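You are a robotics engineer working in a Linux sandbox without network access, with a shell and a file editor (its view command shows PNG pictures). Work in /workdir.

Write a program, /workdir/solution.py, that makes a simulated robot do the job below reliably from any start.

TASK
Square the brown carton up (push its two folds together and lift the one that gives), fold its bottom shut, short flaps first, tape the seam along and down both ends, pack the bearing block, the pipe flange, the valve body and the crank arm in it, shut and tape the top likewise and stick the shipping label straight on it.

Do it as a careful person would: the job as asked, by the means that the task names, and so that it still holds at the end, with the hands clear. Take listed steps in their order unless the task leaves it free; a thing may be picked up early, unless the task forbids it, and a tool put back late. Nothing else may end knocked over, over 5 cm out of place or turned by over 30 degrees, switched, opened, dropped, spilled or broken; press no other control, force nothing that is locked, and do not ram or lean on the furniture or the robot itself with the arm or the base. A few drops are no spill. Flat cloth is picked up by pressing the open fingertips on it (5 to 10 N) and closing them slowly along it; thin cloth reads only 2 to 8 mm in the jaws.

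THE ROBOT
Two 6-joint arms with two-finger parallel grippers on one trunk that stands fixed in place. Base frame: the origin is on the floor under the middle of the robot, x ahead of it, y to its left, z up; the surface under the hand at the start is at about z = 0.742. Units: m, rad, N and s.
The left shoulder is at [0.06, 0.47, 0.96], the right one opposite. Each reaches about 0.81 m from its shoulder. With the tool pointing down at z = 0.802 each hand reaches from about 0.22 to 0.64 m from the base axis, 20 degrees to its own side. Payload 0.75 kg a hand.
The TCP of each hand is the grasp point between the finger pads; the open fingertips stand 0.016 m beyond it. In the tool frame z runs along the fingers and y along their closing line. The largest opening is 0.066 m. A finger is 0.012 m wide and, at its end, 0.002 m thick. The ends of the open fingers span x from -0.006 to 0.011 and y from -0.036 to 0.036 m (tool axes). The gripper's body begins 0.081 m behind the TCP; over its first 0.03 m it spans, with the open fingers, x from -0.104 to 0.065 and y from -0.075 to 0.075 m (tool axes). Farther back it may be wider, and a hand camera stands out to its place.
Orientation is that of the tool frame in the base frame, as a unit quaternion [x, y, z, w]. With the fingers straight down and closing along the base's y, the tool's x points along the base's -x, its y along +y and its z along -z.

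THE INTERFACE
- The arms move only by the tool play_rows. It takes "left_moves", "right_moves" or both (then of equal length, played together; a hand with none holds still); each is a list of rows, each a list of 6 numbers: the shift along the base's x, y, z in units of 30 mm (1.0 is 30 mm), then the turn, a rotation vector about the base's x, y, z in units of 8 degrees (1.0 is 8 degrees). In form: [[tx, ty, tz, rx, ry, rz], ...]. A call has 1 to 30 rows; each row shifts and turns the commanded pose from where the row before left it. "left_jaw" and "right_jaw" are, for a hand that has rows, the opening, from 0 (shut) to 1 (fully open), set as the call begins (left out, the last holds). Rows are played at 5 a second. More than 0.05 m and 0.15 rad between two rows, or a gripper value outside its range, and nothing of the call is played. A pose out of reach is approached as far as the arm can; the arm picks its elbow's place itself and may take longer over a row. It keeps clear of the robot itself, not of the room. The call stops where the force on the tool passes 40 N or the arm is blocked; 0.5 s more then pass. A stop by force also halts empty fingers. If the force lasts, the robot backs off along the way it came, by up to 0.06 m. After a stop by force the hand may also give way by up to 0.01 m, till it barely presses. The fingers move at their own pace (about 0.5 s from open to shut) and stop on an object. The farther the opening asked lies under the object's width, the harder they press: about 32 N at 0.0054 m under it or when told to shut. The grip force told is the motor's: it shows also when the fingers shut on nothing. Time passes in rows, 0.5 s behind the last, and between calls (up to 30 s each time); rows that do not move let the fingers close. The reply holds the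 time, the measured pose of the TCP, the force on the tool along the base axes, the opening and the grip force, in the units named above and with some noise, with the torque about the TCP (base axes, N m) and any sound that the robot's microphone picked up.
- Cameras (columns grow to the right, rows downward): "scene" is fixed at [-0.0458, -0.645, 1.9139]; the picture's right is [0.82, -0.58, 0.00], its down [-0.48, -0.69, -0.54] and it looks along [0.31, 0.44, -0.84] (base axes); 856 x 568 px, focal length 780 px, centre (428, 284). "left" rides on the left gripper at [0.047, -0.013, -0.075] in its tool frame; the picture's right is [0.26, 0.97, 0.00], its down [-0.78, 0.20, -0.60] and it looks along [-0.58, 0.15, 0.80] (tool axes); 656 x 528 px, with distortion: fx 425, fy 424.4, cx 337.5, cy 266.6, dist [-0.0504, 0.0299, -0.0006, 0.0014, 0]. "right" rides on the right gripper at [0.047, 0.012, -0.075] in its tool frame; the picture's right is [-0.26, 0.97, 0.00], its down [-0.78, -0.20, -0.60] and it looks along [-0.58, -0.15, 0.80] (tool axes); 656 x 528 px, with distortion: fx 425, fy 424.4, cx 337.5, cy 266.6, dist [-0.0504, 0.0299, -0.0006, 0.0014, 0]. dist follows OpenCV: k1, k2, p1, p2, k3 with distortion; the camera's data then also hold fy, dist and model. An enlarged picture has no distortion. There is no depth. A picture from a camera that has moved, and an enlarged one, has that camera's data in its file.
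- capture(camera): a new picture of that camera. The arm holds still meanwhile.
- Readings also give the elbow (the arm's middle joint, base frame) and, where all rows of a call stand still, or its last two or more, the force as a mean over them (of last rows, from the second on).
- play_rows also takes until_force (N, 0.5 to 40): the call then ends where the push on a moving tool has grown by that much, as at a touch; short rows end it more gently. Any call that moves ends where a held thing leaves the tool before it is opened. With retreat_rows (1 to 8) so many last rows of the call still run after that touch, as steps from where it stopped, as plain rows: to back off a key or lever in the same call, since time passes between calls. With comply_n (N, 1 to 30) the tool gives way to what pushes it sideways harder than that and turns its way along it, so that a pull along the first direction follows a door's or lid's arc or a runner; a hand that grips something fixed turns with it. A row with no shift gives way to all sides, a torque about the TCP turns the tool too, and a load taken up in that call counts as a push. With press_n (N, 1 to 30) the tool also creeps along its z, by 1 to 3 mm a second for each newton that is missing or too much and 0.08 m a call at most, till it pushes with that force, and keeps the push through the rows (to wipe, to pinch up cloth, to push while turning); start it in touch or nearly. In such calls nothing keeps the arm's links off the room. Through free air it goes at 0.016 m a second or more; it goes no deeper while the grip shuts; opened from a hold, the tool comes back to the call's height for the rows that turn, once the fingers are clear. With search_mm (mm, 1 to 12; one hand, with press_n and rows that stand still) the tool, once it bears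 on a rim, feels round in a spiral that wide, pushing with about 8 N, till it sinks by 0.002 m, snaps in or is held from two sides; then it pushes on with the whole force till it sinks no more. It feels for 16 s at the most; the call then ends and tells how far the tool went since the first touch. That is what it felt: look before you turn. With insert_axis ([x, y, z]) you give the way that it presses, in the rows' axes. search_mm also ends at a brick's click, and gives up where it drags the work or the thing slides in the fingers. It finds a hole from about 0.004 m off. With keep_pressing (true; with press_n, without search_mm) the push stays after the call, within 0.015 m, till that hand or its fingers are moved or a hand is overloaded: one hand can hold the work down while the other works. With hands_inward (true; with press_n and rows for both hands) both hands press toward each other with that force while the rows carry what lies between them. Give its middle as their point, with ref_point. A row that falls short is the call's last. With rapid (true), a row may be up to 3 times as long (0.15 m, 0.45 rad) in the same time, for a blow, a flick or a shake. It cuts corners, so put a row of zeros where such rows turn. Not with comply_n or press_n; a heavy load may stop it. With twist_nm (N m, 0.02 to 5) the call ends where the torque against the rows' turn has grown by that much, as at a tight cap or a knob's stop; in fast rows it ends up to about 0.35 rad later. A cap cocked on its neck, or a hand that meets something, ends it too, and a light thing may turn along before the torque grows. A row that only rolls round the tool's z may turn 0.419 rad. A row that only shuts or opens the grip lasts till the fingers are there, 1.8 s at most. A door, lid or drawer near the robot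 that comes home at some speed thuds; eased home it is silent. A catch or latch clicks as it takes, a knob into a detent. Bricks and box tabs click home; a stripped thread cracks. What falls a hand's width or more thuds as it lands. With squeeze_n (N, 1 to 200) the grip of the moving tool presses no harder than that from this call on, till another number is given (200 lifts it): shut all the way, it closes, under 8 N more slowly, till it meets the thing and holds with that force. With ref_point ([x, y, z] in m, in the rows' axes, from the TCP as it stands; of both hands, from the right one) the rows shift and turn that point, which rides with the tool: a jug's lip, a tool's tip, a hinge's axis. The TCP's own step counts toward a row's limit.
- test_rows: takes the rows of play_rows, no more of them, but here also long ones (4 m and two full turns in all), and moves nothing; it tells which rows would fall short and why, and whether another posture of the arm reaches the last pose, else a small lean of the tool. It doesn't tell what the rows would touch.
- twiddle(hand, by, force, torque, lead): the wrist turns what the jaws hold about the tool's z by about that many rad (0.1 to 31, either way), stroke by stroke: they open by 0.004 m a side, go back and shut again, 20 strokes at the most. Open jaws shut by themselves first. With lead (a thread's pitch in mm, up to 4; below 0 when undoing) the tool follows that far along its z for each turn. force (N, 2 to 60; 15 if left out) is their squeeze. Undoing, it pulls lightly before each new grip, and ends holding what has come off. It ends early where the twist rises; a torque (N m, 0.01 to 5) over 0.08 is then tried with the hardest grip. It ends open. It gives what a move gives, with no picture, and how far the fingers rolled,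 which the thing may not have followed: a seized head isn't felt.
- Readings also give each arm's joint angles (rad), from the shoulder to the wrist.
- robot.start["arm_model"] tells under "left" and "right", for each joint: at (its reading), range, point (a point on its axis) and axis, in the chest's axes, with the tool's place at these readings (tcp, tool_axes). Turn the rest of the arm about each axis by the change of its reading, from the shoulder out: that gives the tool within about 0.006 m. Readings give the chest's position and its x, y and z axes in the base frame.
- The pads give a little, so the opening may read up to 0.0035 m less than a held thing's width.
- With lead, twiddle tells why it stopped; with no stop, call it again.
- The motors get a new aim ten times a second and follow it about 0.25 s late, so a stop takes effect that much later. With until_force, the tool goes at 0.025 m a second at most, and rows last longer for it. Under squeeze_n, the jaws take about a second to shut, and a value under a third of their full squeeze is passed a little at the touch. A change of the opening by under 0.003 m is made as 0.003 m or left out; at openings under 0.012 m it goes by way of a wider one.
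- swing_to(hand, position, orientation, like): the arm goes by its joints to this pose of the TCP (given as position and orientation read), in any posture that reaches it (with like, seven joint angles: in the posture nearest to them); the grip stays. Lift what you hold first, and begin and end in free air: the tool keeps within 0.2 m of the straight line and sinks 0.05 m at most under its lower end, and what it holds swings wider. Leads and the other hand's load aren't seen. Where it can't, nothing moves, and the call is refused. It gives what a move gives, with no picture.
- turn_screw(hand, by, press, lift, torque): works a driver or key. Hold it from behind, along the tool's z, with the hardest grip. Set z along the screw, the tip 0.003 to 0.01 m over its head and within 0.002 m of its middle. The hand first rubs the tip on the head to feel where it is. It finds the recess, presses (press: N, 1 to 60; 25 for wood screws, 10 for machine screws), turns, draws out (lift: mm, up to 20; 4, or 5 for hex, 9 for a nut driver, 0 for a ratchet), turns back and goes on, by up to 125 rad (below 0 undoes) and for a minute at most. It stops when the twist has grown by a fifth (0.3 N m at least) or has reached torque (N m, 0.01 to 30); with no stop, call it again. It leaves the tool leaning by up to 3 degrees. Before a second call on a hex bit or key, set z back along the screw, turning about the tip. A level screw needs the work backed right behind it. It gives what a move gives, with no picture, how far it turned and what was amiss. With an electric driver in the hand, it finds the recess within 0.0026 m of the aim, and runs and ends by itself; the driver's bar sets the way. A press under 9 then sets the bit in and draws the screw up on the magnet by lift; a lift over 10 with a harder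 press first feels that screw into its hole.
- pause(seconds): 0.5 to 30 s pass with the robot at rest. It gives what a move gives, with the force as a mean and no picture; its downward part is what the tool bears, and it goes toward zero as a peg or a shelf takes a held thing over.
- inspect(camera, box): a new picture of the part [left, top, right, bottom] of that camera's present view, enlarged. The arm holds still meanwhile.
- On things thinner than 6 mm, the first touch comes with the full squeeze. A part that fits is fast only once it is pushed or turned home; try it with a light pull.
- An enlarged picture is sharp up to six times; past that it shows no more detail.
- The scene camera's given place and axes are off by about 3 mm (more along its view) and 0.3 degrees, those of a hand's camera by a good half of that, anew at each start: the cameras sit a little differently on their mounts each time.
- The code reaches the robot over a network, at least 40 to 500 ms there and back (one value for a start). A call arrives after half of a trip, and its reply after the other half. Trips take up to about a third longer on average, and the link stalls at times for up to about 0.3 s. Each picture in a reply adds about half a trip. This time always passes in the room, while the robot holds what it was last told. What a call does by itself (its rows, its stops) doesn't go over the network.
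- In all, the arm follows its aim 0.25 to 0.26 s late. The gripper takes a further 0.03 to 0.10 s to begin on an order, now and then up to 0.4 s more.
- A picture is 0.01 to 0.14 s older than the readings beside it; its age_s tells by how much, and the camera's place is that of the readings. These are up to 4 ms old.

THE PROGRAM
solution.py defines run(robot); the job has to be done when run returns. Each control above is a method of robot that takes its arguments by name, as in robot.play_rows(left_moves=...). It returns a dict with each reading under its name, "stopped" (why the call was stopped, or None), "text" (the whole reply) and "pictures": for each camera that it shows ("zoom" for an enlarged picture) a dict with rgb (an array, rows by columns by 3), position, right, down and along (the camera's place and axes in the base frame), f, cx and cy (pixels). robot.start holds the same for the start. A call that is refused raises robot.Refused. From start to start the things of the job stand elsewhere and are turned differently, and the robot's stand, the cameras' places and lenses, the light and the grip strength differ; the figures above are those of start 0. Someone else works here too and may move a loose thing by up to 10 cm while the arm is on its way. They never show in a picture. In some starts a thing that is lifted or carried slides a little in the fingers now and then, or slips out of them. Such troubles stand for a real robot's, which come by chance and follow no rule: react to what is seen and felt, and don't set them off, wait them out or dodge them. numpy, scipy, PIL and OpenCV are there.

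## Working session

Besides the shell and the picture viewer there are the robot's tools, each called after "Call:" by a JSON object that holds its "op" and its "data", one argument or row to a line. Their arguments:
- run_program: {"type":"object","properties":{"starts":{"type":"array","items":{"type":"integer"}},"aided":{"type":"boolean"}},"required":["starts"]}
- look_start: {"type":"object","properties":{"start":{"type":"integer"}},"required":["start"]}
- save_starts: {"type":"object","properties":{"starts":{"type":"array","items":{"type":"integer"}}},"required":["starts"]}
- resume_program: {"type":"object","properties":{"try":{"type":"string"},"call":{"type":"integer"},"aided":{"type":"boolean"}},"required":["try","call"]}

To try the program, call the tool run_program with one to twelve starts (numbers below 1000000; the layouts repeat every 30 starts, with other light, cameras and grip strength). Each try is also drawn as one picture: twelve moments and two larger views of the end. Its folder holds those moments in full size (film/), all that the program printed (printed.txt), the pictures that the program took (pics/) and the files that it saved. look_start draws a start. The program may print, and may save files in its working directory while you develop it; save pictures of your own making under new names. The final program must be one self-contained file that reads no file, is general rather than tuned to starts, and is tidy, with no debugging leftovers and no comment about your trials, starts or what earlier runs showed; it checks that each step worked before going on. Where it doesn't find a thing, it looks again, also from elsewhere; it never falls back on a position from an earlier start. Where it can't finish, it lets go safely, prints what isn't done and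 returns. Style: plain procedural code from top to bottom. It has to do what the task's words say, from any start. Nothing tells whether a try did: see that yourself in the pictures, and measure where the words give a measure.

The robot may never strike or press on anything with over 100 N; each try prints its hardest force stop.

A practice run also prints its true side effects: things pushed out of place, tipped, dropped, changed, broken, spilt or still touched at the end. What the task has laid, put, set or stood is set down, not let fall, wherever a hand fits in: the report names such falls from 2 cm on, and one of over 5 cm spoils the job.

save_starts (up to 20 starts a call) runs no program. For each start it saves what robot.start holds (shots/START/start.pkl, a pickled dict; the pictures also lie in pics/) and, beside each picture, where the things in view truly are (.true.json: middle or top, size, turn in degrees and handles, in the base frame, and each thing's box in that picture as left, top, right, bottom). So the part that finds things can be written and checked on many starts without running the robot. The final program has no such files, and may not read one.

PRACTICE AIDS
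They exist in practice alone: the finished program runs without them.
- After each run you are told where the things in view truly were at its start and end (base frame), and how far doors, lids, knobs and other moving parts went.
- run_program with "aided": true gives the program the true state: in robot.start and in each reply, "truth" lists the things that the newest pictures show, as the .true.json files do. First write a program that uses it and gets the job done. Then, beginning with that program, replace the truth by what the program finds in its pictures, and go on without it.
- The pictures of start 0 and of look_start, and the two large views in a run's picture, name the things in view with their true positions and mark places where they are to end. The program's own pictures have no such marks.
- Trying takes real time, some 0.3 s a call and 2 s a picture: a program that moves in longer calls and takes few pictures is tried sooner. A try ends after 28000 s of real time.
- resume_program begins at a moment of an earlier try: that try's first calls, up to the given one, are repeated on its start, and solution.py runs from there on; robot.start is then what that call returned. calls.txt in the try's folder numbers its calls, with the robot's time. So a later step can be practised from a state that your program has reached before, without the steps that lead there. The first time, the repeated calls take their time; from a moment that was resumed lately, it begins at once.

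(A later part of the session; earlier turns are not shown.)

```bash
cd /workdir; cat src/gun.py
```

```text
from parts import *

# ---------------------------------------------------------------- the tape gun

# The gun's frame lies in the middle of its outline: x from the handle to the roller, z out of the hub.
ROLLER, GUN_NOSE, GUN_PINCH, GUN_MIDDLE = vec(0.1415, -0.050, 0.0), vec(0.150, -0.045, -0.029), vec(-0.046, -0.018, -0.018), vec(0.025, -0.005, -0.003)
GUN_WEIGHT, ROLLER_RADIUS, HANDLE_WIDTH, DROOP = 3.0, 0.012, 0.023, 39 * DEG
GUN_HANDLE = np.array([block(vec(-0.1535, -0.029, -0.016) + cut, vec(-0.024, -0.007, 0.016) - cut)
                       for cut in (0.004 * (1 - unit(way)) for way in BOX_CORNERS[1:7])])
GUN_ROLL = np.array([at(pose((0.0355, 0.0092, 0), rz(k * 15 * DEG)), block((-0.054, -0.0071, -0.024), (0.054, 0.0071, 0.024))) for k in range(12)])


def gun_grip(droop):
    """The tool in the gun's frame, once the gun has swung down about the fingertips by this much."""
    return tip_pose(GUN_PINCH, ry(-droop) @ axes(-EZ, -EY))


def droop_of(grip):
    return np.arctan2(grip[0, 2], -grip[2, 2])


def lying_gun(S):
    return shifted(S["things"]["tape gun"], -GUN_NOSE[2] * EZ)


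def within_wrist(G, about, more=0.0):
    """The lying gun, turned about one of its points as far as the wrist's roll needs, and more."""
    roll = arm_solutions("right", G @ gun_grip(0))[0][5]
    return G @ turned(np.eye(4), EZ * np.sign(roll) * (max(0.0, abs(roll) - 161 * DEG) + more), about)


def raised_gun(G, pitch):
    """The gun with its handle raised and its nose on the bench, drawn back to where the arm reaches it well."""
    gun = turned(np.eye(4), EY * pitch, GUN_NOSE)
    return G @ shifted(gun, EX * (GUN_PINCH - at(gun, GUN_PINCH) - max(0.0, G[0, 3] - 0.47) * pitch ** 2 / 1.2))


def fit_grip(S, guess):
    """The tool in the gun's frame as the hand's camera shows it, or None where the gun isn't in the jaws."""
    if not holds(S, "right", HANDLE_WIDTH):
        return None
    view, T = look(S, "right"), tool(S, "right")
    view["hidden"][:] = 0

    def grip(x):
        return turned(shifted(guess, x[:3]), x[3:], at(guess, TIP) + x[:3])

    def model(x):
        return [("red", at(T @ inv(grip(x)), solids)) for solids in (GUN_HANDLE, GUN_ROLL)]

    fits = [fit_outlines(S, model, vec(0, 0, 0, 0, swing, 0), (0.01, 0.001, 0.005, 0.02, 0.15, 0.06), [view], (40, 28, 18, 12, 8, 5)) for swing in (0, -0.15, 0.15)]
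    x, _, counts = max(fits, key=lambda fit: fit[2][0, 1])
    note("grip", x[:3] * 1000, x[3:] / DEG, droop_of(grip(x)) / DEG, [(round(f[0][4] / DEG, 1), *f[2][0].tolist()) for f in fits])
    show_fit([view], model(x))
    return grip(x) if counts[0, 1] > 60 else guess


def carry_gun(S, grip):
    S["grip"], S["point"]["right"], S["load"]["right"] = grip, at(inv(grip), ROLLER), (at(inv(grip), GUN_MIDDLE), GUN_WEIGHT)


def let_go_of_gun(S):
    S["grip"], S["point"]["right"], S["load"]["right"], S["push"]["right"] = None, TIP, (TIP, 0.0), np.zeros(3)
    set_jaw(S, "right", 0.05, squeeze_n=200)
    go(S, "right", eased("right", shifted(S["aim"]["right"], 0.10 * EZ)), step=0.02)


def take_gun(S):
    """Pinch the handle lightly and raise it, so that the gun swings in the jaws; then grip hard and lift it by standing it on its nose."""
    for _ in range(4):
        find_thing(S, "tape gun", 0.34)
        G = lying_gun(S)
        T = within_wrist(G, GUN_PINCH) @ gun_grip(0)
        travel(S, right=shifted(T, 0.07 * EZ), jaws={"right": 0.055}, floor=0.85)
        go(S, "right", shifted(T, 0.035 * EZ), step=0.015)
        settle(S, "right")
        if not go(S, "right", T, step=0.012):
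            settle(S, "right", tries=2)
            set_jaw(S, "right", 0.0, 7, squeeze_n=20)
        if holds(S, "right", HANDLE_WIDTH):
            poses = [raised_gun(within_wrist(G, GUN_PINCH, s * 12 * DEG), s * 62 * DEG) @ gun_grip(min(s * 62 * DEG, DROOP))
                     for s in np.linspace(0, 1, 10)[1:]]
            note("raise", ease("right", poses)[0])
            S["load"]["right"] = (TIP, 0.7 * GUN_WEIGHT)
            go(S, "right", poses[:5], step=0.012)
            peek(S, "swung")
            set_jaw(S, "right", 0.0, 2, squeeze_n=200)
            go(S, "right", poses[5:], step=0.015)
            peek(S, "stood")
            carry_gun(S, gun_grip(DROOP))
            if not go(S, "right", shifted(poses[-1], 0.05 * EZ), step=0.015) and holds(S, "right", HANDLE_WIDTH):
                return
        let_go_of_gun(S)
    raise Trouble("the tape gun doesn't stay in the hand")


def lay_gun_down(S):
    """The nose comes down first; then the handle, which swings back in the jaws."""
    G, S["push"]["right"] = within_wrist(lying_gun(S), GUN_PINCH), np.zeros(3)
    travel(S, right=eased("right", shifted(raised_gun(G, 62 * DEG) @ S["grip"], 0.09 * EZ)), floor=1.05)
    rest(S)
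    grip = check_grip(S)
    poses = [raised_gun(G, s * 55 * DEG) @ turned(grip, EY * droop_of(grip) * max(0.0, 1 - s / 0.7), at(grip, TIP)) for s in np.linspace(1, 0, 8)]
    note("lay", ease("right", poses)[0])
    go(S, "right", shifted(poses[0], 0.03 * EZ), step=0.02)
    settle(S, "right", within=0.004)
    peek(S, "nose")
    go(S, "right", poses[0], step=0.01)
    S["load"]["right"] = (TIP, 0.5 * GUN_WEIGHT)
    go(S, "right", poses[1:-1], step=0.012)
    S["load"]["right"] = (TIP, 0.0)
    go(S, "right", [poses[-1]] * 3, step=0.008)
    note("laid", lag(S, "right") * 1000)
    peek(S, "laid")
    let_go_of_gun(S)


# ---------------------------------------------------------------- taping

END, NEAR_LEAN = LENGTH / 2 + BOARD, -66
FAR_CANT, TOP_CANT, NEAR_CANT = 5 * EX, -3.5 * EZ, -8 * EX


def seam_frame(box):
    """Frame on the middle of the shut carton's top, with x along the seam towards the robot."""
    return pose((*box["place"][:2], middle_frame(box)[2, 3] + HALF_LONG + BOARD / 2), rz(box["place"][2] + np.pi / 2))


def heard(S, sound):
    return any(sound in line for line in S["reply"]["text"].split("\n") if line.startswith("heard"))


def roller_at(S, run):
    """Where the roller is by the joints: along the seam, beside it and over the top."""
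    return at(inv(run["frame"]), at(tool(S, "right"), S["point"]["right"]))


def taping_pose(S, run, place, lean):
    """The tool with the roller at a place in the seam's frame and the handle trailing by the lean; the roller's free end bears first."""
    R = rot(np.cross(EY, run["cant"]) * DEG) @ np.column_stack([-EZ, -EX, EY]) @ rz(-lean * DEG)
    return run["frame"] @ pose(place - R @ ROLLER, R) @ S["grip"]


def check_grip(S):
    grip = fit_grip(S, S["grip"])
    if grip is None:
        raise Trouble("the tape gun has slipped out of the hand")
    carry_gun(S, grip)
    return grip


def roll_to(S, run, place, lean, push):
    """Aim the roller at a place with a push, both in the seam's frame; a side push keeps it on the seam. Returns how far it stays behind."""
    S["push"]["right"] = run["frame"][:3, :3] @ (push + run["aside"] * EY)
    if go(S, "right", taping_pose(S, run, place, lean), step=0.007, turn=0.05):
        raise Trouble("the tape gun is blocked")
    behind = place - roller_at(S, run)
    if heard(S, "rip"):
        run["rips"].append(np.clip(place[0], -END, END) - np.sign(place[0]) * min(place[2], 0.0))
    run["aside"] = np.clip(run["aside"] + 100 * behind[1], -0.6, 0.6) * (lean > -20)
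    note("r %d %d L%d P %.1f %.1f %.1f lag %.0f %.0f %.0f" % (*place[::2] * 1000, lean, push[0], run["aside"], push[2], *behind * 1000), *[l[7:22] for l in S["reply"]["text"].split("\n") if l.startswith("heard")])
    return behind


def roll_on(S, run, normal, press, until, leans, face=None):
    """Roll on over a face till the given place, pulling as the tape needs. The push eases as the roller passes the face's place, if that is given."""
    ahead, place = np.cross(normal, EY), roller_at(S, run) * vec(1, 0, 1)
    if face is not None:
        place = place + (face - place @ normal) * normal
    count = max(1, int(np.ceil((until - place @ ahead) / 0.013)))
    step = (until - place @ ahead) / count * ahead
    for lean in np.linspace(*leans, count + 1)[1:]:
        behind = roll_to(S, run, place + step, lean, press * normal + run["drag"] * ahead)
        place = place + step - 0.6 * (face is None) * np.clip(behind @ normal, -0.008, 0.008) * normal
        run["drag"] = np.clip(run["drag"] + (90 if ahead[0] else 180) * behind @ ahead, -2.0 * abs(ahead[2]), 7.0)


def round_far_edge(S, run):
    """The light push rolls the roller over the edge as it rises; then it bears on the top."""
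    run["cant"] = FAR_CANT + TOP_CANT
    for height, push in ((0.001, (3.1, 0, 0)), (0.006, (2.8, 0, 0)), (0.011, (2.6, 0, 0)), (0.014, (2.4, 0, 0))):
        behind = roll_to(S, run, vec(-END - ROLLER_RADIUS, 0, height), -3, vec(*push) + run["drag"] * EZ)
        run["drag"] = np.clip(run["drag"] + 250 * behind[2], -2.0, 5.0)
    run["cant"], run["drag"] = TOP_CANT, 0.4
    roll_to(S, run, vec(0.002 - END, 0, 0.011), -3, 0.5 * EX - 3.5 * EZ)


def round_near_edge(S, run):
    """Bring the handle down ahead, with the roller at the height of the top and barely bearing; then sink over the edge."""
    start, press = roller_at(S, run), 4.0
    for share in np.linspace(0, 1, 7)[1:]:
        run["cant"], run["aside"] = TOP_CANT + share ** 2 * NEAR_CANT, 0.0
        behind = roll_to(S, run, vec(start[0] + share * (END - 0.004 - start[0]), 0, start[2] - 0.002 * share), -14 + share * (NEAR_LEAN + 14), -press * EZ)
        press = np.clip(press - 0.4 - 300 * behind[2], 0.5, 4.5)
    for place, push in (((0.005, 0, 0.009), (0, 0, 0)), ((0.012, 0, 0.004), (0, 0, 0)), ((0.013, 0, -0.003), (-2.0, 0, 0.5))):
        behind = roll_to(S, run, vec(*place) + (END, 0, start[2] - ROLLER_RADIUS), NEAR_LEAN, vec(*push) - press * EZ)
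        press = np.clip(press - 0.4 - 200 * behind[2], -1.0, 3.0)
    run["cant"], run["drag"] = NEAR_CANT, press


def hold_beside_seam(S, frame):
    """The left hand gets out of the gun's way and holds the carton down by its left flap."""
    poses = [frame @ tip_pose(vec(-0.02, -0.056, 0), axes(vec(-np.sin(tilt) * np.sin(skew), np.sin(tilt) * np.cos(skew), -np.cos(tilt)), sense * EX))
             for tilt in (35 * DEG, 45 * DEG) for skew in (0, 20 * DEG) for sense in (1, -1)]
    T = best_of(poses, lambda T: ease("left", [T])[0] / 0.7)[0]
    start, S["push"]["left"] = S["aim"]["left"], np.zeros(3)
    go(S, "left", [shifted(start, frame[:3, :3] @ away) for away in ((0, 0, 0), (0.02, 0, 0.03), (0.03, -0.11, 0.03))], step=0.015)
    travel(S, left=shifted(T, frame[:3, :3] @ (0, -0.04, 0.03)), floor=frame[2, 3] + 0.03, jaws={"left": JAW})
    go(S, "left", shifted(T, 0.012 * EZ))
    settle(S, "left")
    S["push"]["left"] = -14 * EZ
    go(S, "left", T, step=0.003)


def lay_tape(S, box):
    """Up the far wall, along the seam and down the near wall, where tipping the gun cuts the tape. Returns whether the roll was heard to run all the way."""
    run, start = {"frame": seam_frame(box), "cant": FAR_CANT, "drag": 1.0, "aside": 0.0, "rips": []}, vec(-END - 0.035, 0, -0.054)
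    travel(S, right=taping_pose(S, run, vec(start[0], 0.08, 0.035), 0), floor=run["frame"][2, 3] + 0.2)
    rest(S)
    check_grip(S)
    go(S, "right", [taping_pose(S, run, start * vec(1, 0, 0), 0), taping_pose(S, run, start, 0)], step=0.015)
    settle(S, "right")
    peek(S, "beside")
    go(S, "right", taping_pose(S, run, start + 0.017 * EX, 0), step=0.005)
    for press in (1.5, 3.3):
        roll_to(S, run, start + 0.023 * EX, 0, press * EX)
    roll_on(S, run, EX, 3.3, -0.004, (0, -3), -END - ROLLER_RADIUS)
    round_far_edge(S, run)
    roll_on(S, run, -EZ, 5.0, 0.0, (-3, -3))
    peek(S, "middle")
    hold_beside_seam(S, run["frame"])
    check_grip(S)
    roll_on(S, run, -EZ, 5.0, END - 0.022, (-3, -14))
    round_near_edge(S, run)
    peek(S, "edge")
    roll_on(S, run, -EX, 3.0, 0.053, (NEAR_LEAN, NEAR_LEAN))
    peek(S, "near")
    place = roller_at(S, run) * vec(1, 0, 1)
    for lean in range(-56, -20, 5):
        roll_to(S, run, place, lean, -2.5 * EX - run["drag"] * EZ)
        if heard(S, "snap") and not heard(S, "rip"):
            break
    roll_to(S, run, place + 0.035 * EX, lean, np.zeros(3))
    S["push"]["left"] = np.zeros(3)
    move(S, [S["aim"]["left"], shifted(S["aim"]["left"], run["frame"][:3, :3] @ (0, -0.03, 0.04))],
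         [S["aim"]["right"], taping_pose(S, run, vec(0.15, 0.03, 0.05), -30)], step=0.015)
    peek(S, "off")
    note("rips", np.round(np.array(run["rips"]) * 1000))
    return np.diff([-END - 0.066, *sorted(run["rips"]), END + 0.066]).max() < 0.043
```

```bash
cd /workdir; cat src/motion.py; cat src/geom.py
```

```text
from vision import *

# ---------------------------------------------------------------- moving

JAW = 0.066
TIP = vec(0.004, 0, 0.016)
STIFFNESS = vec(48, 200, 200, 70, 37, 10)
HAND_HULL = np.vstack([block((-0.002, -0.036, 0.016), (0.010, 0.036, 0.016))[::2], block((-0.040, -0.076, -0.110), (0.035, 0.076, -0.075)),
                       block((-0.110, -0.030, -0.135), (0.065, 0.030, -0.075))])
ROBOT_TRUNK = block((-0.3, -0.6, 0.3), (0.16, 0.6, 0.83))[None]
STICKING = vec(0.28, 0.56, 0.46, 0.15, 0.10, 0.28) * DEG
ELBOW_WEIGHT, WRIST_WEIGHT, HAND_WEIGHT = 3.5, 4.1, 2.8


class Trouble(Exception):
    """A step that can't be finished."""


def note(*a):
    pass


def begin(robot):
    S = {"robot": robot, "reply": robot.start, "errors": np.zeros(len(ERRORS_SPREAD)), "errors cov": np.diag(ERRORS_SPREAD ** 2),
         "order": {}, "aim": {}, "joints": {}, "heading": {}, "push": {}, "pushing": {}, "bias": {},
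         "point": {hand: TIP for hand in HANDS}, "load": {hand: (TIP, 0.0) for hand in HANDS},
         "things": {}, "solids": {}, "packed": [], "grip": None}
    for hand in HANDS:
        resume_from_here(S, hand)
    return S


def read_pose(S, hand):
    reply = S["reply"]
    return pose(reply[hand + "_position"], Rotation.from_quat(reply[hand + "_orientation"]).as_matrix())


def offsets(S, hand):
    return S["errors"][ERRORS_AT[hand]:ERRORS_AT[hand] + 6]


def tool(S, hand):
    """Where the tool truly is."""
    q = read_joints(S["reply"], hand)
    return arm_chain(hand, q + offsets(S, hand))[0] @ inv(arm_chain(hand, q)[0]) @ read_pose(S, hand)


def tip(S, hand):
    return at(tool(S, hand), TIP)


def tip_pose(p, R):
    return pose(p - R @ TIP, R)


def width(S, hand):
    return S["reply"][hand + "_grip_width"]


def resume_from_here(S, hand):
    S["aim"][hand] = tool(S, hand)
    S["joints"][hand] = read_joints(S["reply"], hand) + offsets(S, hand)
    S["heading"][hand], S["bias"][hand] = np.zeros(6), np.zeros(6)
    S["push"][hand] = S["pushing"][hand] = np.zeros(3)
    S["order"][hand] = orders_for(S, hand, [S["aim"][hand]])[0][0]


def joints_for(hand, T, near):
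    found = [near + wrap(q - near) for q in arm_solutions(hand, T)]
    return min(found, key=lambda q: np.abs(q - near)[3:].sum()) if found else near


def ease(hand, poses):
    """How well inside its reach and its joints' ranges the arm can keep along the poses (1 is well), and its first joint angles."""
    margin = min(1.0, (0.602 - max(reach(hand, T) for T in poses)) / 0.05)
    best = (min(margin, 0.0) - 9, None)
    for first in arm_solutions(hand, poses[0]):
        qs = [first]
        for T in poses[1:]:
            qs.append(joints_for(hand, T, qs[-1]))
        qs = np.array(qs)
        room = np.minimum(qs - JOINT_LOW, JOINT_HIGH - qs).min(0) / (vec(20, 12, 20, 35, 20, 35) * DEG)
        straight = np.abs(qs[:, 4]).min() / (25 * DEG)
        best = max(best, (min(margin, room.min(), straight) - 0.01 * np.abs(qs[:, [3, 5]]).mean(), first), key=lambda b: b[0])
    return best


def blend_push(S, hand, share):
    return S["pushing"][hand] + share * (S["push"][hand] - S["pushing"][hand])


def orders_for(S, hand, path):
    """The poses to command so that the tool truly follows the path: each soft joint is led by its friction and by what it bears."""
    q, heading, bias, orders = S["joints"][hand], S["heading"][hand], S["bias"][hand], []
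    middle, weight = S["load"][hand]
    for T in path:
        q, before = joints_for(hand, T, q), q
        heading = np.clip(heading + (q - before) / (0.25 * STICKING), -1, 1)
        model, points, dirs = arm_chain(hand, q)
        torques = np.cross(dirs, at(T, S["point"][hand]) - points) @ blend_push(S, hand, (len(orders) + 1) / len(path))
        for place, newton, joints in ((points[2], ELBOW_WEIGHT, 2), (points[3], WRIST_WEIGHT, 3), (at(T, -0.1 * EZ), HAND_WEIGHT, 6), (at(T, middle), weight, 6)):
            torques[:joints] += newton * np.cross(dirs, place - points)[:joints, 2]
        led = q - offsets(S, hand) + torques / STIFFNESS + STICKING * vec(1, (1 + abs(torques[1])) / 4, 1, 1, 1, 1) * heading
        order = arm_chain(hand, led)[0] @ inv(model) @ T
        orders.append((pose(order[:3, 3] + bias[:3], order[:3, :3] @ rot(bias[3:])), q, heading))
    return orders


def follow(S, left=None, right=None, jaws=None, **options):
    """Play paths of true tool poses, one pose to a row. Returns why they were cut short, or None."""
    paths = {hand: list(path) for hand, path in zip(HANDS, (left, right)) if path is not None}
    count = max(len(path) for path in paths.values())
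    paths = {hand: path + path[-1:] * (count - len(path)) for hand, path in paths.items()}
    done = 0
    while done < count:
        orders = {hand: orders_for(S, hand, path[done:done + 30]) for hand, path in paths.items()}
        rows, used = {hand: [] for hand in paths}, 0
        for k in range(min(30, count - done)):
            gaps = [gap(S["order"][hand], orders[hand][k][0]) for hand in paths]
            parts = min(30, max(1, *(int(np.ceil(max(d / 0.048, a / 0.145))) for d, a in gaps)))
            if len(rows[next(iter(paths))]) + parts > 30:
                break
            for hand in paths:
                A, (B, S["joints"][hand], S["heading"][hand]) = S["order"][hand], orders[hand][k]
                row = np.concatenate([(B[:3, 3] - A[:3, 3]) / 0.03, rotvec(B[:3, :3] @ A[:3, :3].T) / (8 * DEG)]) / parts
                rows[hand] += [row.tolist()] * parts
                S["order"][hand], S["aim"][hand] = B, paths[hand][done + k]
            used += 1
        call = dict(options)
        for hand in paths:
            call[hand + "_moves"] = rows[hand]
            if jaws and hand in jaws and done == 0:
                call[hand + "_jaw"] = float(np.clip(jaws[hand] / JAW, 0, 1))
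        S["reply"] = S["robot"].play_rows(**call)
        done += used
        S["pushing"].update({hand: S["push"][hand] for hand in paths})
        for hand in paths:
            measured = read_joints(S["reply"], hand) + offsets(S, hand)
            if np.abs(measured - S["joints"][hand]).max() > 1.0:
                note("posture differs", hand, measured / DEG, S["joints"][hand] / DEG)
                S["joints"][hand] = joints_for(hand, S["aim"][hand], measured)
        if S["reply"]["stopped"]:
            note("stopped", S["reply"]["stopped"][:70], [(hand, tip(S, hand), lag(S, hand)[:3] * 1000, read_joints(S["reply"], hand) / DEG, S["reply"][hand + "_contact_force"]) for hand in paths])
            for hand in HANDS:
                resume_from_here(S, hand)
            return S["reply"]["stopped"]
    return None


def move(S, left=None, right=None, step=0.035, turn=0.14, **options):
    """Straight lines through one pose or a list of poses for each hand; lists are walked side by side."""
    goals = {hand: [g] if isinstance(g, np.ndarray) else list(g) for hand, g in zip(HANDS, (left, right)) if g is not None}
    paths, last = {hand: [] for hand in goals}, dict(S["aim"])
    for k in range(max(len(g) for g in goals.values())):
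        ahead = {hand: g[min(k, len(g) - 1)] for hand, g in goals.items()}
        count = max(1, *(int(np.ceil(max(np.divide(gap(last[hand], T), (step, turn))) - 1e-6)) for hand, T in ahead.items()))
        for hand, T in ahead.items():
            paths[hand] += [blend(last[hand], T, (i + 1) / count) for i in range(count)]
            last[hand] = T
    return follow(S, **paths, **options)


def hull(T):
    return at(T, HAND_HULL)


def hand_solids(opening):
    """The two fingers, then the rest of the hand, in the tool's frame."""
    finger = np.where(BOX_CORNERS[:, 2:] > 0, block((-0.002, 0, 0), (0.010, 0.003, 0.016)), block((-0.032, 0, -0.045), (0.028, 0.024, 0)))
    side = [finger + (0, opening / 2, 0), block((-0.032, opening / 2, -0.081), (0.028, opening / 2 + 0.028, -0.045))]
    return np.array([part * vec(1, s, 1) for part in side for s in (1, -1)] + [
        block((-0.040, -0.076, -0.111), (0.035, 0.076, -0.079)), block((0.030, -0.030, -0.095), (0.066, 0.030, -0.062)),
        block((-0.112, -0.030, -0.137), (-0.040, 0.030, -0.086)), block((-0.036, -0.036, -0.230), (0.036, 0.036, -0.111))])


def clearance(ours, theirs):
    """The least distance between two sets of blocks, a little short if anything; negative where they overlap."""
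    edges = np.vstack([(s[:, [1, 2, 4]] - s[:, :1]).reshape(-1, 3) for s in (ours, theirs)])
    edges /= np.linalg.norm(edges, axis=1, keepdims=True) * np.where(edges @ (0.9, 0.3, 0.1) < 0, -1, 1)[:, None]
    edges = edges[np.unique(np.round(edges, 1) @ (441, 21, 1), return_index=True)[1]]
    i, j = np.triu_indices(len(edges), 1)
    ways = np.vstack([edges, np.cross(edges[i], edges[j]), edges[i] + edges[j], edges[i] - edges[j]])
    ways /= np.maximum(np.linalg.norm(ways, axis=1, keepdims=True), 1e-9)
    a, b = ours @ ways.T, theirs @ ways.T
    return np.maximum(a.min(1)[:, None] - b.max(1)[None], b.min(1)[None] - a.max(1)[:, None]).max(2).min()


def best_of(options, *ratings):
    """The option whose worst rating is the best, and that rating; the cheaper ratings come first, ties go to the earlier option."""
    best = (None, -np.inf)
    for option in options:
        score = 1.0
        for rating in ratings:
            score = min(score, rating(option))
            if score <= best[1]:
                break
        else:
            best = (option, score)
            if score >= 0.95:
                break
    return best


def climb(starts, spread, *ratings, rounds=260):
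    """Improve the worst rating of the best few starts by random steps; returns the best numbers and their rating."""
    random, spread = np.random.default_rng(0), np.asarray(spread, float)

    def rate(x, beaten=-np.inf):
        scores = []
        for rating in ratings:
            scores += np.minimum(np.atleast_1d(rating(x)), 1.5).tolist()
            if min(scores) <= beaten:
                break
        return -0.1 * np.logaddexp.reduce(-10 * np.array(scores))

    best = (-np.inf, None)
    for score, x in sorted(((rate(x), x) for x in starts), key=lambda found: -found[0])[:4]:
        for k in range(rounds):
            if score > 1.0:
                return x, score
            other = x + spread * random.normal(size=len(x)) * (random.random(len(x)) < 0.5) * (1 - 0.8 * k / rounds)
            score, x = max((score, x), (rate(other, score), other), key=lambda found: found[0])
        best = max(best, (score, x), key=lambda found: found[0])
        if score > 0.7:
            break
    return best[1], best[0]


def free_path(S, hand, T, floor):
    """From the aim to T: the wrist goes straight, or over a hump to keep the hand above the floor, and its joints turn evenly."""
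    q0, q = S["joints"][hand], arm_solutions(hand, T)[0]
    a, b = (P[:3, 3] - HAND_LENGTH * P[:3, 2] for P in (S["aim"][hand], T))
    count = int(np.ceil(max(np.linalg.norm(b - a) / 0.035 + abs(q - q0)[3:5].sum() / 0.25, abs(q - q0)[3:].sum() / 0.13, 2)))
    first, last = hull(S["aim"][hand])[:, 2].min(), hull(T)[:, 2].min()
    path = []
    for s in np.arange(1, count) / count:
        wrist, P = a + s * (b - a), None
        for _ in range(2):
            if P is not None:
                wrist = wrist + EZ * max(0.0, min(floor, first + 0.6 * s, last + 0.6 * (1 - s)) - hull(P)[:, 2].min())
            out = wrist - shoulder(hand)
            wrist = shoulder(hand) + unit(out) * min(np.linalg.norm(out), 0.60)
            arm = arm_solutions(hand, pose(wrist + HAND_LENGTH * EZ))[0]
            P = arm_chain(hand, np.concatenate([arm[:3], (q0 + s * (q - q0))[3:]]))[0]
        path.append(P)
    return path + [T]


def travel(S, left=None, right=None, floor=0.86, **options):
    """Through free air to the first of the poses that each hand is to take, in the posture that suits them all."""
    paths = {}
    for hand, goal in zip(HANDS, (left, right)):
        if goal is not None:
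            poses = [goal] if isinstance(goal, np.ndarray) else goal
            if not arm_solutions(hand, poses[0]):
                raise Trouble("the %s hand can't reach its work" % hand)
            paths[hand] = free_path(S, hand, poses[0], floor)
    return follow(S, **paths, **options)


def go(S, hand, goal, jaw=None, **options):
    return move(S, **{hand: goal}, jaws=None if jaw is None else {hand: jaw}, **options)


def set_jaw(S, hand, opening, rows=3, **options):
    follow(S, **{hand: [S["aim"][hand]] * rows}, jaws={hand: opening}, **options)
    return width(S, hand)


def lag(S, hand):
    """How far the tool is from its aim: shift and turn."""
    A, T = S["aim"][hand], tool(S, hand)
    return np.concatenate([A[:3, 3] - T[:3, 3], rotvec(A[:3, :3] @ T[:3, :3].T)])


def settle(S, *hands, within=0.002, tries=3):
    """In free air, take out what the soft joints leave between the aim and the tool."""
    for _ in range(tries):
        off = [hand for hand in hands if np.linalg.norm(lag(S, hand)[:3]) > within or np.linalg.norm(lag(S, hand)[3:]) > 0.03]
        if not off:
            return
        for hand in off:
            miss = joints_for(hand, tool(S, hand), S["joints"][hand]) - S["joints"][hand]
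            S["heading"][hand] = np.clip(S["heading"][hand] - miss / (0.25 * STICKING) * (np.abs(miss) > 0.12 * DEG), -1, 1)
            limit = np.repeat([0.045, 0.16], 3)
            behind = np.concatenate([lag(S, hand)[:3], lag(S, hand)[3:] @ S["aim"][hand][:3, :3]])
            S["bias"][hand] = np.clip(S["bias"][hand] + 0.8 * behind, -limit, limit)
        follow(S, **{hand: [S["aim"][hand]] for hand in off})


def feel(S, hand, way, limit, step=0.002, behind=0.0035):
    """Creep along a way till the tool stays behind its aim. Returns whether it met something."""
    start, before = S["aim"][hand], lag(S, hand)[:3] @ way
    for distance in np.arange(step, limit + step / 2, step):
        if follow(S, **{hand: [shifted(start, distance * way)]}) or lag(S, hand)[:3] @ way - before > behind:
            return True
    return False


def strongest_push(S, hand, way):
    """The most that the soft joints give along a way before the arm counts as blocked."""
    model, points, dirs = arm_chain(hand, S["joints"][hand])
    J = np.cross(dirs, model[:3, 3] - points)
    return 0.056 / np.linalg.norm(J.T @ (J @ way / STIFFNESS))


def point_lag(S, hand):
    return at(S["aim"][hand], S["point"][hand]) - at(tool(S, hand), S["point"][hand])


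def missing_force(S, hand, behind=None):
    """The further push that would bring a lagging tool to its aim."""
    model, points, dirs = arm_chain(hand, S["joints"][hand])
    J = np.cross(dirs, at(model, S["point"][hand]) - points)
    return np.linalg.solve(J.T @ (J / STIFFNESS[:, None]) + 0.0015 * np.eye(3), point_lag(S, hand) if behind is None else behind)


def bear_along(S, steps, most=6.0, step=0.008):
    """Take each hand through its (pose, expected push) steps; what it lags is made up for by pushing harder, up to a limit."""
    extra = {hand: np.zeros(3) for hand in steps}
    for k in range(len(next(iter(steps.values())))):
        for hand in steps:
            S["push"][hand] = steps[hand][k][1] + extra[hand]
        if move(S, **{hand: steps[hand][k][0] for hand in steps}, step=step):
            return False
        bear_note(S, k)
        for hand in steps:
            extra[hand] = extra[hand] + 0.8 * missing_force(S, hand)
            extra[hand] *= min(1.0, most / max(np.linalg.norm(extra[hand]), 1e-9))
    return True


def rest(S, seconds=0.5):
    S["reply"] = S["robot"].pause(seconds=seconds)


def look(S, camera):
    return make_view(S, camera, S["robot"].capture(camera=camera)["pictures"][camera], S["reply"])


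def look_closely(S, points):
    """An enlarged picture of the scene camera round these points."""
    picture = S["scene"]
    h, w = picture["rgb"].shape[:2]
    uv = project(picture, points)
    size = min(max(np.ptp(uv[:, 0]) / w, np.ptp(uv[:, 1]) / h, 1 / 6) * vec(w, h), vec(w, h), key=lambda s: s[0])
    corner = np.clip((uv.min(0) + uv.max(0) - size) / 2, 0, vec(w, h) - size)
    box = [int(round(v)) for v in (*corner, *(corner + size))]
    return make_view(S, "scene", S["robot"].inspect(camera="scene", box=box)["pictures"]["zoom"], S["reply"])


def leaning(tilt, towards, closing):
    """Tool axes with the fingers down, leant by tilt so that they point towards a bearing, closing along another."""
    z = vec(np.sin(tilt) * np.cos(towards), np.sin(tilt) * np.sin(towards), -np.cos(tilt))
    lean = rot(unit(np.cross(-EZ, z)) * abs(tilt))
    return lean @ axes(-EZ, vec(np.cos(closing), np.sin(closing), 0))


def eased(hand, T, limit=0.575):
    """The pose, leant about the fingertips towards the shoulder as far as the arm's reach needs."""
    for _ in range(40):
        if reach(hand, T) > limit:
            T = turned(T, unit(np.cross(T[:3, 2], at(T, TIP) - shoulder(hand))) * DEG, at(T, TIP))
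    return T


def parked(hand):
    return pose((0.27, 0.40 * SIDE[hand], 1.0), axes(-EZ, EY))


def withdraw(S, *hands):
    """The hands stop pushing and back off the way their fingers point, then rise."""
    ways = {}
    for hand in hands:
        S["push"][hand], T = np.zeros(3), S["aim"][hand]
        back = shifted(T, 0.015 * EZ - 0.04 * T[:3, 2])
        ways[hand] = [T, back, eased(hand, shifted(back, EZ * np.clip(0.97 - at(back, TIP)[2], 0.0, 0.15)))]
    move(S, **ways, step=0.02)


def peek(*a, **k):
    pass


def show_fit(*a, **k):
    pass


def bear_note(*a, **k):
    pass
import numpy as np
import cv2
from scipy.spatial.transform import Rotation

HANDS = ("left", "right")
SIDE = {"left": 1.0, "right": -1.0}
EX, EY, EZ = np.eye(3)
DEG = np.pi / 180
TABLE_Z = 0.740
MAT_Z = 0.742


def vec(*a):
    return np.array(a, float)


def unit(v):
    return np.asarray(v, float) / max(np.linalg.norm(v), 1e-12)


def rot(v):
    return cv2.Rodrigues(np.asarray(v, float).reshape(3, 1))[0]


def rotvec(R):
    return Rotation.from_matrix(R).as_rotvec()


def wrap(a):
    return (a + np.pi) % (2 * np.pi) - np.pi


def pose(p=(0, 0, 0), R=None):
    T = np.eye(4)
    T[:3, 3] = p
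    if R is not None:
        T[:3, :3] = R
    return T


def inv(T):
    return pose(-T[:3, :3].T @ T[:3, 3], T[:3, :3].T)


def at(T, p):
    return np.asarray(p, float) @ T[:3, :3].T + T[:3, 3]


def shifted(T, d):
    return pose(T[:3, 3] + d, T[:3, :3])


def turned(T, v, about):
    R = rot(v)
    return pose(about + R @ (T[:3, 3] - about), R @ T[:3, :3])


def blend(A, B, s):
    return pose(A[:3, 3] + s * (B[:3, 3] - A[:3, 3]), rot(s * rotvec(B[:3, :3] @ A[:3, :3].T)) @ A[:3, :3])


def gap(A, B):
    return np.linalg.norm(A[:3, 3] - B[:3, 3]), np.linalg.norm(rotvec(B[:3, :3] @ A[:3, :3].T))


def axes(z, y):
    """Tool axes with the fingers along z and their closing line as near to y as can be."""
    z = unit(z)
    x = unit(np.cross(y, z))
    return np.column_stack([x, np.cross(z, x), z])


# ---------------------------------------------------------------- arm model

UPPER_ARM, FOREARM, HAND_LENGTH, ELBOW_OFFSET = 0.3058, 0.300, 0.1997, 0.1959
JOINT_LOW = vec(-3.054, -1.815, 0.035, -3.054, -1.833, -3.054)
JOINT_HIGH = vec(3.054, 1.222, 3.107, 3.054, 2.199, 3.054)


def shoulder(hand):
    return vec(0.06, 0.47 * SIDE[hand], 0.96)


def ry(a):
    c, s = np.cos(a), np.sin(a)
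    return np.array([[c, 0, s], [0, 1, 0], [-s, 0, c]])


def rz(a):
    c, s = np.cos(a), np.sin(a)
    return np.array([[c, -s, 0], [s, c, 0], [0, 0, 1]])


def arm_chain(hand, q):
    """Tool pose, and a point and the axis of each joint, for six joint angles."""
    s = -SIDE[hand]
    R0 = rz(s * q[0])
    base = shoulder(hand)
    elbow = base + R0 @ ry(q[1] + ELBOW_OFFSET)[:, 2] * UPPER_ARM
    R2 = R0 @ ry(q[1] + q[2])
    wrist = elbow + R2[:, 2] * FOREARM
    R3 = R2 @ rz(s * q[3])
    R5 = R3 @ ry(q[4]) @ rz(s * q[5])
    points = np.array([base, base, elbow, wrist, wrist, wrist])
    dirs = np.array([s * EZ, R0[:, 1], R0[:, 1], s * R2[:, 2], R3[:, 1], s * R5[:, 2]])
    return pose(wrist + R5[:, 2] * HAND_LENGTH, R5), points, dirs


def arm_solutions(hand, T):
    """The elbow-up joint angles for a tool pose, wrist bent down first; none where it is out of reach."""
    s = -SIDE[hand]
    w = T[:3, 3] - T[:3, 2] * HAND_LENGTH - shoulder(hand)
    r, d = np.hypot(w[0], w[1]), np.linalg.norm(w)
    if d >= UPPER_ARM + FOREARM or d < 0.05:
        return []
    bend = np.arccos((d * d - UPPER_ARM ** 2 - FOREARM ** 2) / (2 * UPPER_ARM * FOREARM))
    upper = np.arctan2(r, w[2]) - np.arctan2(FOREARM * np.sin(bend), UPPER_ARM + FOREARM * np.cos(bend))
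    yaw = np.arctan2(w[1], w[0])
    M = (rz(yaw) @ ry(upper + bend)).T @ T[:3, :3]
    a, b, c = np.arctan2(M[1, 2], M[0, 2]), np.arccos(np.clip(M[2, 2], -1, 1)), np.arctan2(M[2, 1], -M[2, 0])
    first = [s * yaw, upper - ELBOW_OFFSET, bend + ELBOW_OFFSET]
    return [vec(*first, s * a, b, s * c)]


def reach(hand, T):
    return np.linalg.norm(T[:3, 3] - T[:3, 2] * HAND_LENGTH - shoulder(hand))
```

```bash
cd /workdir; cat src/main.py src/seam.py src/dev.py; cat tools/go.sh tools/lg.sh tools/last.sh; cat solution.py
```

```text
from square import *

# ---------------------------------------------------------------- the job

UPPER_FLAPS = FLAP_KEYS[:4]


def working_place(S, stance, y, yaw):
    """The standing carton as near to the robot as the bench's edge allows."""
    flaps = {key: SHUT for key in FLAP_KEYS[4:] if stance == "upright"}
    return carton_state(stance, max(0.36, S["mat"][0] - 0.072), y, yaw * DEG, flaps=flaps)


def look_round(S):
    S["box"] = lying_box(survey(S), FLAT_FOLD)
    missing = scan(S, SHAPES)
    if missing:
        raise Trouble("the %s can't be found" % missing[0])
    find_carton(S, S["box"], fold_spread=0.01)


def stand_bottom_up(S):
    for _ in range(3):
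        box, goal = S["box"], working_place(S, "bottom up", -0.06, 62)
        stand_on_end(S, box, goal)
        if find_carton(S, goal | {"fold": box["fold"]}, box, loose=UPPER_FLAPS)["stance"] == "bottom up":
            return
    raise Trouble("the carton doesn't stand on end")


def shut_short_flaps(S):
    for _ in range(4):
        box = S["box"]
        if min(flap_angle(box, hand) for hand in HANDS) > 72:
            return
        fold_short_flaps(S, box)
        find_carton(S, *(with_flaps(box, degrees, *HANDS) for degrees in (83, 94, 55)), box, loose=UPPER_FLAPS)
    raise Trouble("the short flaps don't stay in")


def shut_long_flaps(S):
    """Ends with the left hand holding both flaps down."""
    for _ in range(3):
        box = S["box"]
        fold_long_flaps(S, box)
        guesses = [with_flaps(with_flaps(box, left, "back"), right, "front") for left, right in ((90, 90), (90, 35), (35, 90), (15, 15))]
        held = find_carton(S, *guesses, hands=["right"], loose=UPPER_FLAPS[::2])
        peek(S, "long")
        if min(flap_angle(held, wall) for wall in LONG_FLAP.values()) > 80:
            return
        withdraw(S, "left")
        find_carton(S, *(with_flaps(box | {"place": held["place"]}, degrees, "front", "back") for degrees in (35, 10, 60)), loose=UPPER_FLAPS)
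    raise Trouble("the long flaps don't shut")


def tape_shut(S):
    box = S["box"]
    take_gun(S)
    heard_all = lay_tape(S, box)
    lay_gun_down(S)
    box = find_carton(S, box, *(with_flaps(box, degrees, "front", "back") for degrees in (60, 35)), loose=UPPER_FLAPS[::2])
    peek(S, "taped")
    note("taped", heard_all)
    if min(flap_angle(box, wall) for wall in LONG_FLAP.values()) < 82:
        raise Trouble("the tape doesn't hold")
    S["box"] = with_flaps(box, 90, *WALLS)


def bring_to(S, y, yaw, within):
    """Slide the carton to its working place, unless it stands near enough."""
    for _ in range(3):
        box = S["box"]
        goal = box | {"place": working_place(S, box["stance"], y, yaw)["place"]}
        if np.all(np.abs(box["place"] - goal["place"]) < within):
            return
        shift_carton(S, box, goal)
        find_carton(S, goal, box)


def turn_upright(S):
    for _ in range(3):
        bring_to(S, -0.06, 66, (0.03, 0.025, 7 * DEG))
        box, goal = S["box"], working_place(S, "upright", -0.06, 66)
        turn_over(S, box, goal)
        if find_carton(S, goal, box, loose=UPPER_FLAPS)["stance"] == "upright":
            return
    raise Trouble("the carton isn't turned over")


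def open_for_packing(S):
    bring_to(S, -0.02, 63, (0.012, 0.012, 5 * DEG))
    for _ in range(2):
        box = S["box"]
        splay_long_flaps(S, box)
        box = find_carton(S, *(with_flaps(box, degrees, "front", "back") for degrees in (-30, -10)), loose=UPPER_FLAPS)
        if max(flap_angle(box, wall) for wall in LONG_FLAP.values()) < -12:
            return


def pack_parts(S):
    for name in PARTS:
        pack(S, name)
        find_carton(S, S["box"], loose=UPPER_FLAPS)


STEPS = [("seen", look_round), ("square", square_up), ("up", stand_bottom_up), ("short1", shut_short_flaps), ("long1", shut_long_flaps), ("tape1", tape_shut),
         ("over", turn_upright), ("open", open_for_packing), ("packed", pack_parts), ("short2", shut_short_flaps), ("long2", shut_long_flaps), ("tape2", tape_shut),
         ("label", stick_label)]
from gun import *

# ---------------------------------------------------------------- looking at the tape


def seam_points(box, along, across):
    """Points on the tape's way: along the top from its middle, and on down the end walls."""
    u, v = np.meshgrid(along, across, indexing="ij")
    return at(seam_frame(box), np.stack([np.clip(u, -END, END) - v * np.tan(box["fold"] - np.pi / 2), v, np.minimum(END - abs(u), 0.0)], -1))


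def end_view(S, box, end):
    """A picture of the far (-1) or the near (1) end wall and of the top beside it."""
    hand, frame = HANDS[end < 0], seam_frame(box)
    target, things = at(frame, (end * END, 0, -0.015)), np.concatenate([obstacles(S, *S["packed"]), box_solids(box), ROBOT_TRUNK])
    viewing = remembering(lambda x: viewing_pose(hand, target, x[3], leaning(*x[:3])))

    def facing(x):
        sight = unit(at(viewing(x), (0.047, 0, -0.075)) - target) @ frame[:3, :3]
        return [(end * sight[0] - 0.3) / 0.3, (sight[2] - 0.3) / 0.25, (0.34 - x[3]) / 0.06]

    starts = [vec(25 * DEG, towards * DEG, closing * DEG, 0.25) for towards in range(0, 360, 45) for closing in range(0, 360, 45)]
    x, score = climb(starts, (0.1, 0.2, 0.2, 0.02), facing, lambda x: ease(hand, [viewing(x)])[0] / 0.4, lambda x: room_for(viewing(x), things, JAW) / 0.04, rounds=150)
    note("end view", end, score, x[:3] / DEG, x[3], facing(x))
    travel(S, **{hand: viewing(x), other_hand(hand): parked(other_hand(hand))}, floor=frame[2, 3] + 0.06, jaws={hand: JAW})
    rest(S)
    return look(S, hand)
import pickle,sys,os,json
import motion
from motion import *
LOG=[None]
def fmt(x):
    if isinstance(x,np.ndarray): return np.round(x,4).tolist() if x.dtype.kind=='f' else x.tolist()
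    if isinstance(x,(float,np.floating)): return round(float(x),4)
    if isinstance(x,(tuple,list)): return [fmt(y) for y in x]
    if isinstance(x,dict): return {k:fmt(y) for k,y in x.items()}
    return x
def L(*a):
    if LOG[0] is None: LOG[0]=open('log.txt','w')
    print(*[fmt(x) for x in a],file=LOG[0],flush=True)
def hook():
    for m in list(sys.modules.values()):
        if getattr(m,'__file__','') and str(m.__file__).startswith('/workdir/src') and hasattr(m,'note'): m.note=L; m.peek=snap; m.show_fit=show_fit_; m.bear_note=bear_note_
def save(S,tag):
    n=S['robot']._n-1+S.get('call0',0)
    d={k:v for k,v in S.items() if k not in('robot','views')}
    d['call0']=n
    d['scene']={k:v for k,v in d['scene'].items() if k in('rgb','T','f','c','camera','read')}
    pickle.dump(d,open(f'state_{tag}.pkl','wb')); L('== saved',tag,'call',n,'t',S['reply']['t'])
def load(robot,run,tag):
    S=pickle.load(open(f'/workdir/runs/{run}/state_{tag}.pkl','rb')); S['robot']=robot
    if 'joints' not in S:
        S['joints']={h:read_joints(S['reply'],h)+offsets(S,h) for h in HANDS};S['heading']={h:np.zeros(6) for h in HANDS}
    for k in('push','pushing'): S.setdefault(k,{h:np.zeros(3) for h in HANDS})
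    if int(run[:3])<68:
        for h in HANDS: S['bias'][h][3:]=S['bias'][h][3:]@S['aim'][h][:3,:3]
    S.setdefault('point',{h:TIP for h in HANDS});S.setdefault('load',{h:(TIP,0.0) for h in HANDS})
    if int(run[:3])<73:
        for h in HANDS:
            S['bias'][h]=np.zeros(6);O=orders_for(S,h,[S['aim'][h]])[0][0];A=S['order'][h]
            S['bias'][h]=np.concatenate([A[:3,3]-O[:3,3],rotvec(O[:3,:3].T@A[:3,:3])])
    S.setdefault('grip',None)
    return S
def truth(r):
    return {t['name'].replace('brown carton ',''):t for t in r.get('truth',[])}
def show(S,tag='',hands=HANDS):
    r=S['reply']
    for h in hands: L(tag,h,'t',r['t'],'tip',tip(S,h),'lag',(lag(S,h)[:3]*1000).round(1),(lag(S,h)[3:]/DEG).round(1),'F',r[h+'_contact_force'],'w',width(S,h))
def angles(S,tag='',r=None):
    t=truth(r or S['reply'])
    c=t.get('brown carton',{})
    L(tag,c.get('centre'),c.get('yaw'),c.get('tilt'),' '.join(sorted(''.join(w[0] if w!='back' else 'k' for w in k.split())+'=%g'%v['now'] for k,v in t.items() if 'now' in v and (abs(v['now'])>0.9))))
def snap(S,tag,c=(0.42,0,0.8),r=0.22,cams=()):
    uv=project(S['scene'],np.array(c)+block((-r*0.7,-r,-0.06),(r*0.7,r,r*0.5)))
    h,w=S['scene']['rgb'].shape[:2]
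    k=min(1,max(np.ptp(uv[:,0])/w,np.ptp(uv[:,1])/h,1/6));size=k*vec(w,h)
    co=np.clip((uv.min(0)+uv.max(0)-size)/2,0,vec(w,h)-size)
    rr=S['robot'].inspect(camera='scene',box=[int(v) for v in (*co,*(co+size))])
    S['snapn']=S.get('snapn',0)+1
    cv2.imwrite(f"s_{S['snapn']:03d}_{tag}.png",rr['pictures']['zoom']['rgb'][...,::-1])
    for cam in cams:
        cv2.imwrite(f"s_{S['snapn']:03d}_{tag}_{cam}.png",S['robot'].capture(camera=cam)['pictures'][cam]['rgb'][...,::-1])
    if 'truth' in rr: angles(S,tag,rr)
    return rr
def fold(S,tag='',cams=()):
    t=truth(snap(S,tag,cams=cams))
    return t['left wall']['now'] if 'left wall' in t else t['right wall']['now'] if 'right wall' in t else 180-t['back wall']['now']
def draw(v,groups):
    im=v['rgb'].copy()
    im[v['hidden']>0]=im[v['hidden']>0]//2+np.array([0,0,60],'u1')
    for name,sol in groups:
        s=(line_samples if sol.shape[1]==2 else outline_samples)(v,v['T'],sol,3)
        if len(s):
            for p in project(v,edge_points(sol.reshape(-1,3),s)): cv2.circle(im,(int(round(p[0])),int(round(p[1]))),1,(255,0,255),-1)
    return im
NF=[0]
def show_fit_(views,groups):
    NF[0]+=1
    cv2.imwrite(f'f_{NF[0]:03d}.png',np.hstack([cv2.resize(draw(v,groups),(int(v['rgb'].shape[1]*400/v['rgb'].shape[0]),400),interpolation=cv2.INTER_AREA) for v in views])[...,::-1])
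def true_things(start):
    d=pickle.load(open('/workdir/tools/layouts.pkl','rb'))[start%30]
    return {n:t for n,t in d.items() if 'carton' not in n}
def true_obstacles(start):
    out=[]
    for n,t in true_things(start).items():
        s=np.array(t['size'])/2;lo,hi=t['foot_top_z']
        if abs(t['tilt']-90)<30: s=s[[0,2,1]]
        out.append(at(pose((*t['centre'][:2],0),rz(t['yaw']*DEG)),block((-s[0],-s[1],lo),(s[0],s[1],hi))))
    return np.array(out)
def keep_view(v,tag):
    pickle.dump({k:v[k] for k in v if k in('rgb','T','f','c','camera','read','hidden','joints','jitter')},open(f'view_{tag}.pkl','wb'))
    cv2.imwrite(f's_v_{tag}.png',v['rgb'][...,::-1])
def load_view(path):
    v=pickle.load(open(path,'rb'))
    soft=cv2.GaussianBlur(v['rgb'].astype(np.float32),(0,0),0.7);log=np.log(soft+6)
    v.update(soft=soft,red=log[...,0]-log[...,1],blue=log[...,2]-log[...,1],light=log[...,1]);return v
def fake_things(S,start):
    from things import SHAPES,remember,thing_frame
    T=true_things(start);S['things']={};S['solids']={};S.setdefault('packed',[])
    for n in SHAPES:
        t=T.get(n) or T.get({'label':'shipping label','tape gun':'red tape gun'}.get(n))
        if t is None: t={'centre':{'tape gun':(.55,-.37),'valve body':(.3,.5),'label':(.58,.3)}[n],'yaw':-90 if n=='label' else 0}
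        remember(S,n,thing_frame(*t['centre'][:2],(t['yaw']+90*(n=='label'))*DEG))
def drive(robot,steps,first=None,last=None,run=None):
    import traceback,time,motion
    names=[n for n,_ in steps]
    S=load(robot,run,first) if first else motion.begin(robot)
    for n,f in steps[names.index(first)+1 if first else 0:names.index(last)+1 if last else None]:
        t0=time.process_time()
        try: f(S)
        except Exception as e:
            L('!! FAILED',n,repr(e),traceback.format_exc()[-600:] if not isinstance(e,Trouble) else '')
            print('FAILED',n,repr(e)); return S
        save(S,n); L('cpu',round(time.process_time()-t0,1))
    return S
def bear_note_(S,k):
    r=lambda v:' '.join('%.1f'%x for x in v)
    angles(S,'bear %d L %s | %s R %s | %s'%(k,r(S['push']['left']),r(lag(S,'left')[:3]*1000),r(S['push']['right']),r(lag(S,'right')[:3]*1000)))
def tape_strip(box,views,tag):
    from seam import seam_points
    P=seam_points(box,np.arange(-.215,.215,.0005),np.arange(-.06,.06,.0005))
    cv2.imwrite(f't_{tag}.png',np.vstack([sample(v['rgb'],project(v,P)).transpose(1,0,2) for v in views])[...,::-1])
#!/bin/bash
# usage: go.sh [run tag] [last] : write the dev driver
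cd /workdir
if [ -n "$2" ]; then A="first='$2',run='$1',"; grep "== saved $2 " runs/$1/log.txt; fi
[ -n "$3" ] && A="${A}last='$3'"
cat > solution.py <<EOT
import sys; sys.path[:0]=['/workdir/src','/workdir/tools']
from main import *
from dev import *
hook()
def run(robot):
    drive(robot,STEPS,$A)
EOT
python3 -c "import solution"
#!/bin/bash
# usage: lg.sh run [from-tag] [exclude regex] : the log without the chatty lines
d=/workdir/runs/$1; [ -z "$1" ] && d=$(ls -d /workdir/runs/* | tail -1); echo $d
if [ -n "$2" ]; then sed -n "/== saved $2 /,\$p" $d/log.txt; else cat $d/log.txt; fi | grep -v "^glide\|^bear\|^spot\|^r \|^sweep\|^cpu\|^lower\|^span${3:+\\|$3}" | cut -c1-${W:-230} | tail -${N:-150}
#!/bin/bash
# usage: last.sh [run] [glob] [cols] [scale] : log + montage of newest run
d=${1:-$(ls -d /workdir/runs/* | tail -1)}; [ -d "$d" ] || d=/workdir/runs/$1; echo $d
cut -c1-${W:-330} $d/log.txt | tail -${N:-60}
cd $d; f=$(ls ${2:-s_*.png} 2>/dev/null); [ -n "$f" ] && python3 /workdir/tools/mont.py /tmp/m.png ${3:-3} ${4:-0.6} $f
exit 0
import sys; sys.path[:0]=['/workdir/src','/workdir/tools']
from main import *
from dev import *
hook()
def gt(S):
    t=truth(S['reply']).get('red tape gun'); return t and (t['centre'],t['yaw'],t['tilt'])
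def run(robot):
    S=load(robot,'085_start1','long1')
    box=S['box']; take_gun(S)
    run, start = {"frame": seam_frame(box), "cant": FAR_CANT, "drag": 1.0, "aside": 0.0, "rips": []}, vec(-END - 0.035, 0, -0.054)
    travel(S, right=taping_pose(S, run, vec(start[0], 0.08, 0.035), 0), floor=run["frame"][2, 3] + 0.2)
    rest(S); check_grip(S); save(S,'gun')
    for cant,force in ((5,3.3),(10,3.3),(5,5.0),(10,5.0)):
        L('-- pass',cant,force); run['cant']=cant*EX; run['drag']=1.0
        go(S, "right", [taping_pose(S, run, start * vec(1, 0, 0), 0), taping_pose(S, run, start, 0)], step=0.015)
        settle(S, "right"); check_grip(S)
        go(S, "right", taping_pose(S, run, start + 0.017 * EX, 0), step=0.005)
        for press in (1.5, force):
            roll_to(S, run, start + 0.023 * EX, 0, press * EX)
        roll_on(S, run, EX, force, -0.033, (0, -1), -END - ROLLER_RADIUS)
        rest(S); g=fit_grip(S,S['grip']); G=inv(run['frame'])@tool(S,'right')@inv(g)
        L('roller',at(G,ROLLER)*1000,'axis',G[:3,2],'handle',G[:3,0])
        snap(S,'p',c=at(run['frame'],(-END,0,0)),r=.08)
        roll_on(S, run, EX, force, -0.012, (-1, -2), -END - ROLLER_RADIUS)
        roll_to(S, run, start*vec(1,0,0.2), 0, 0*EX)
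```

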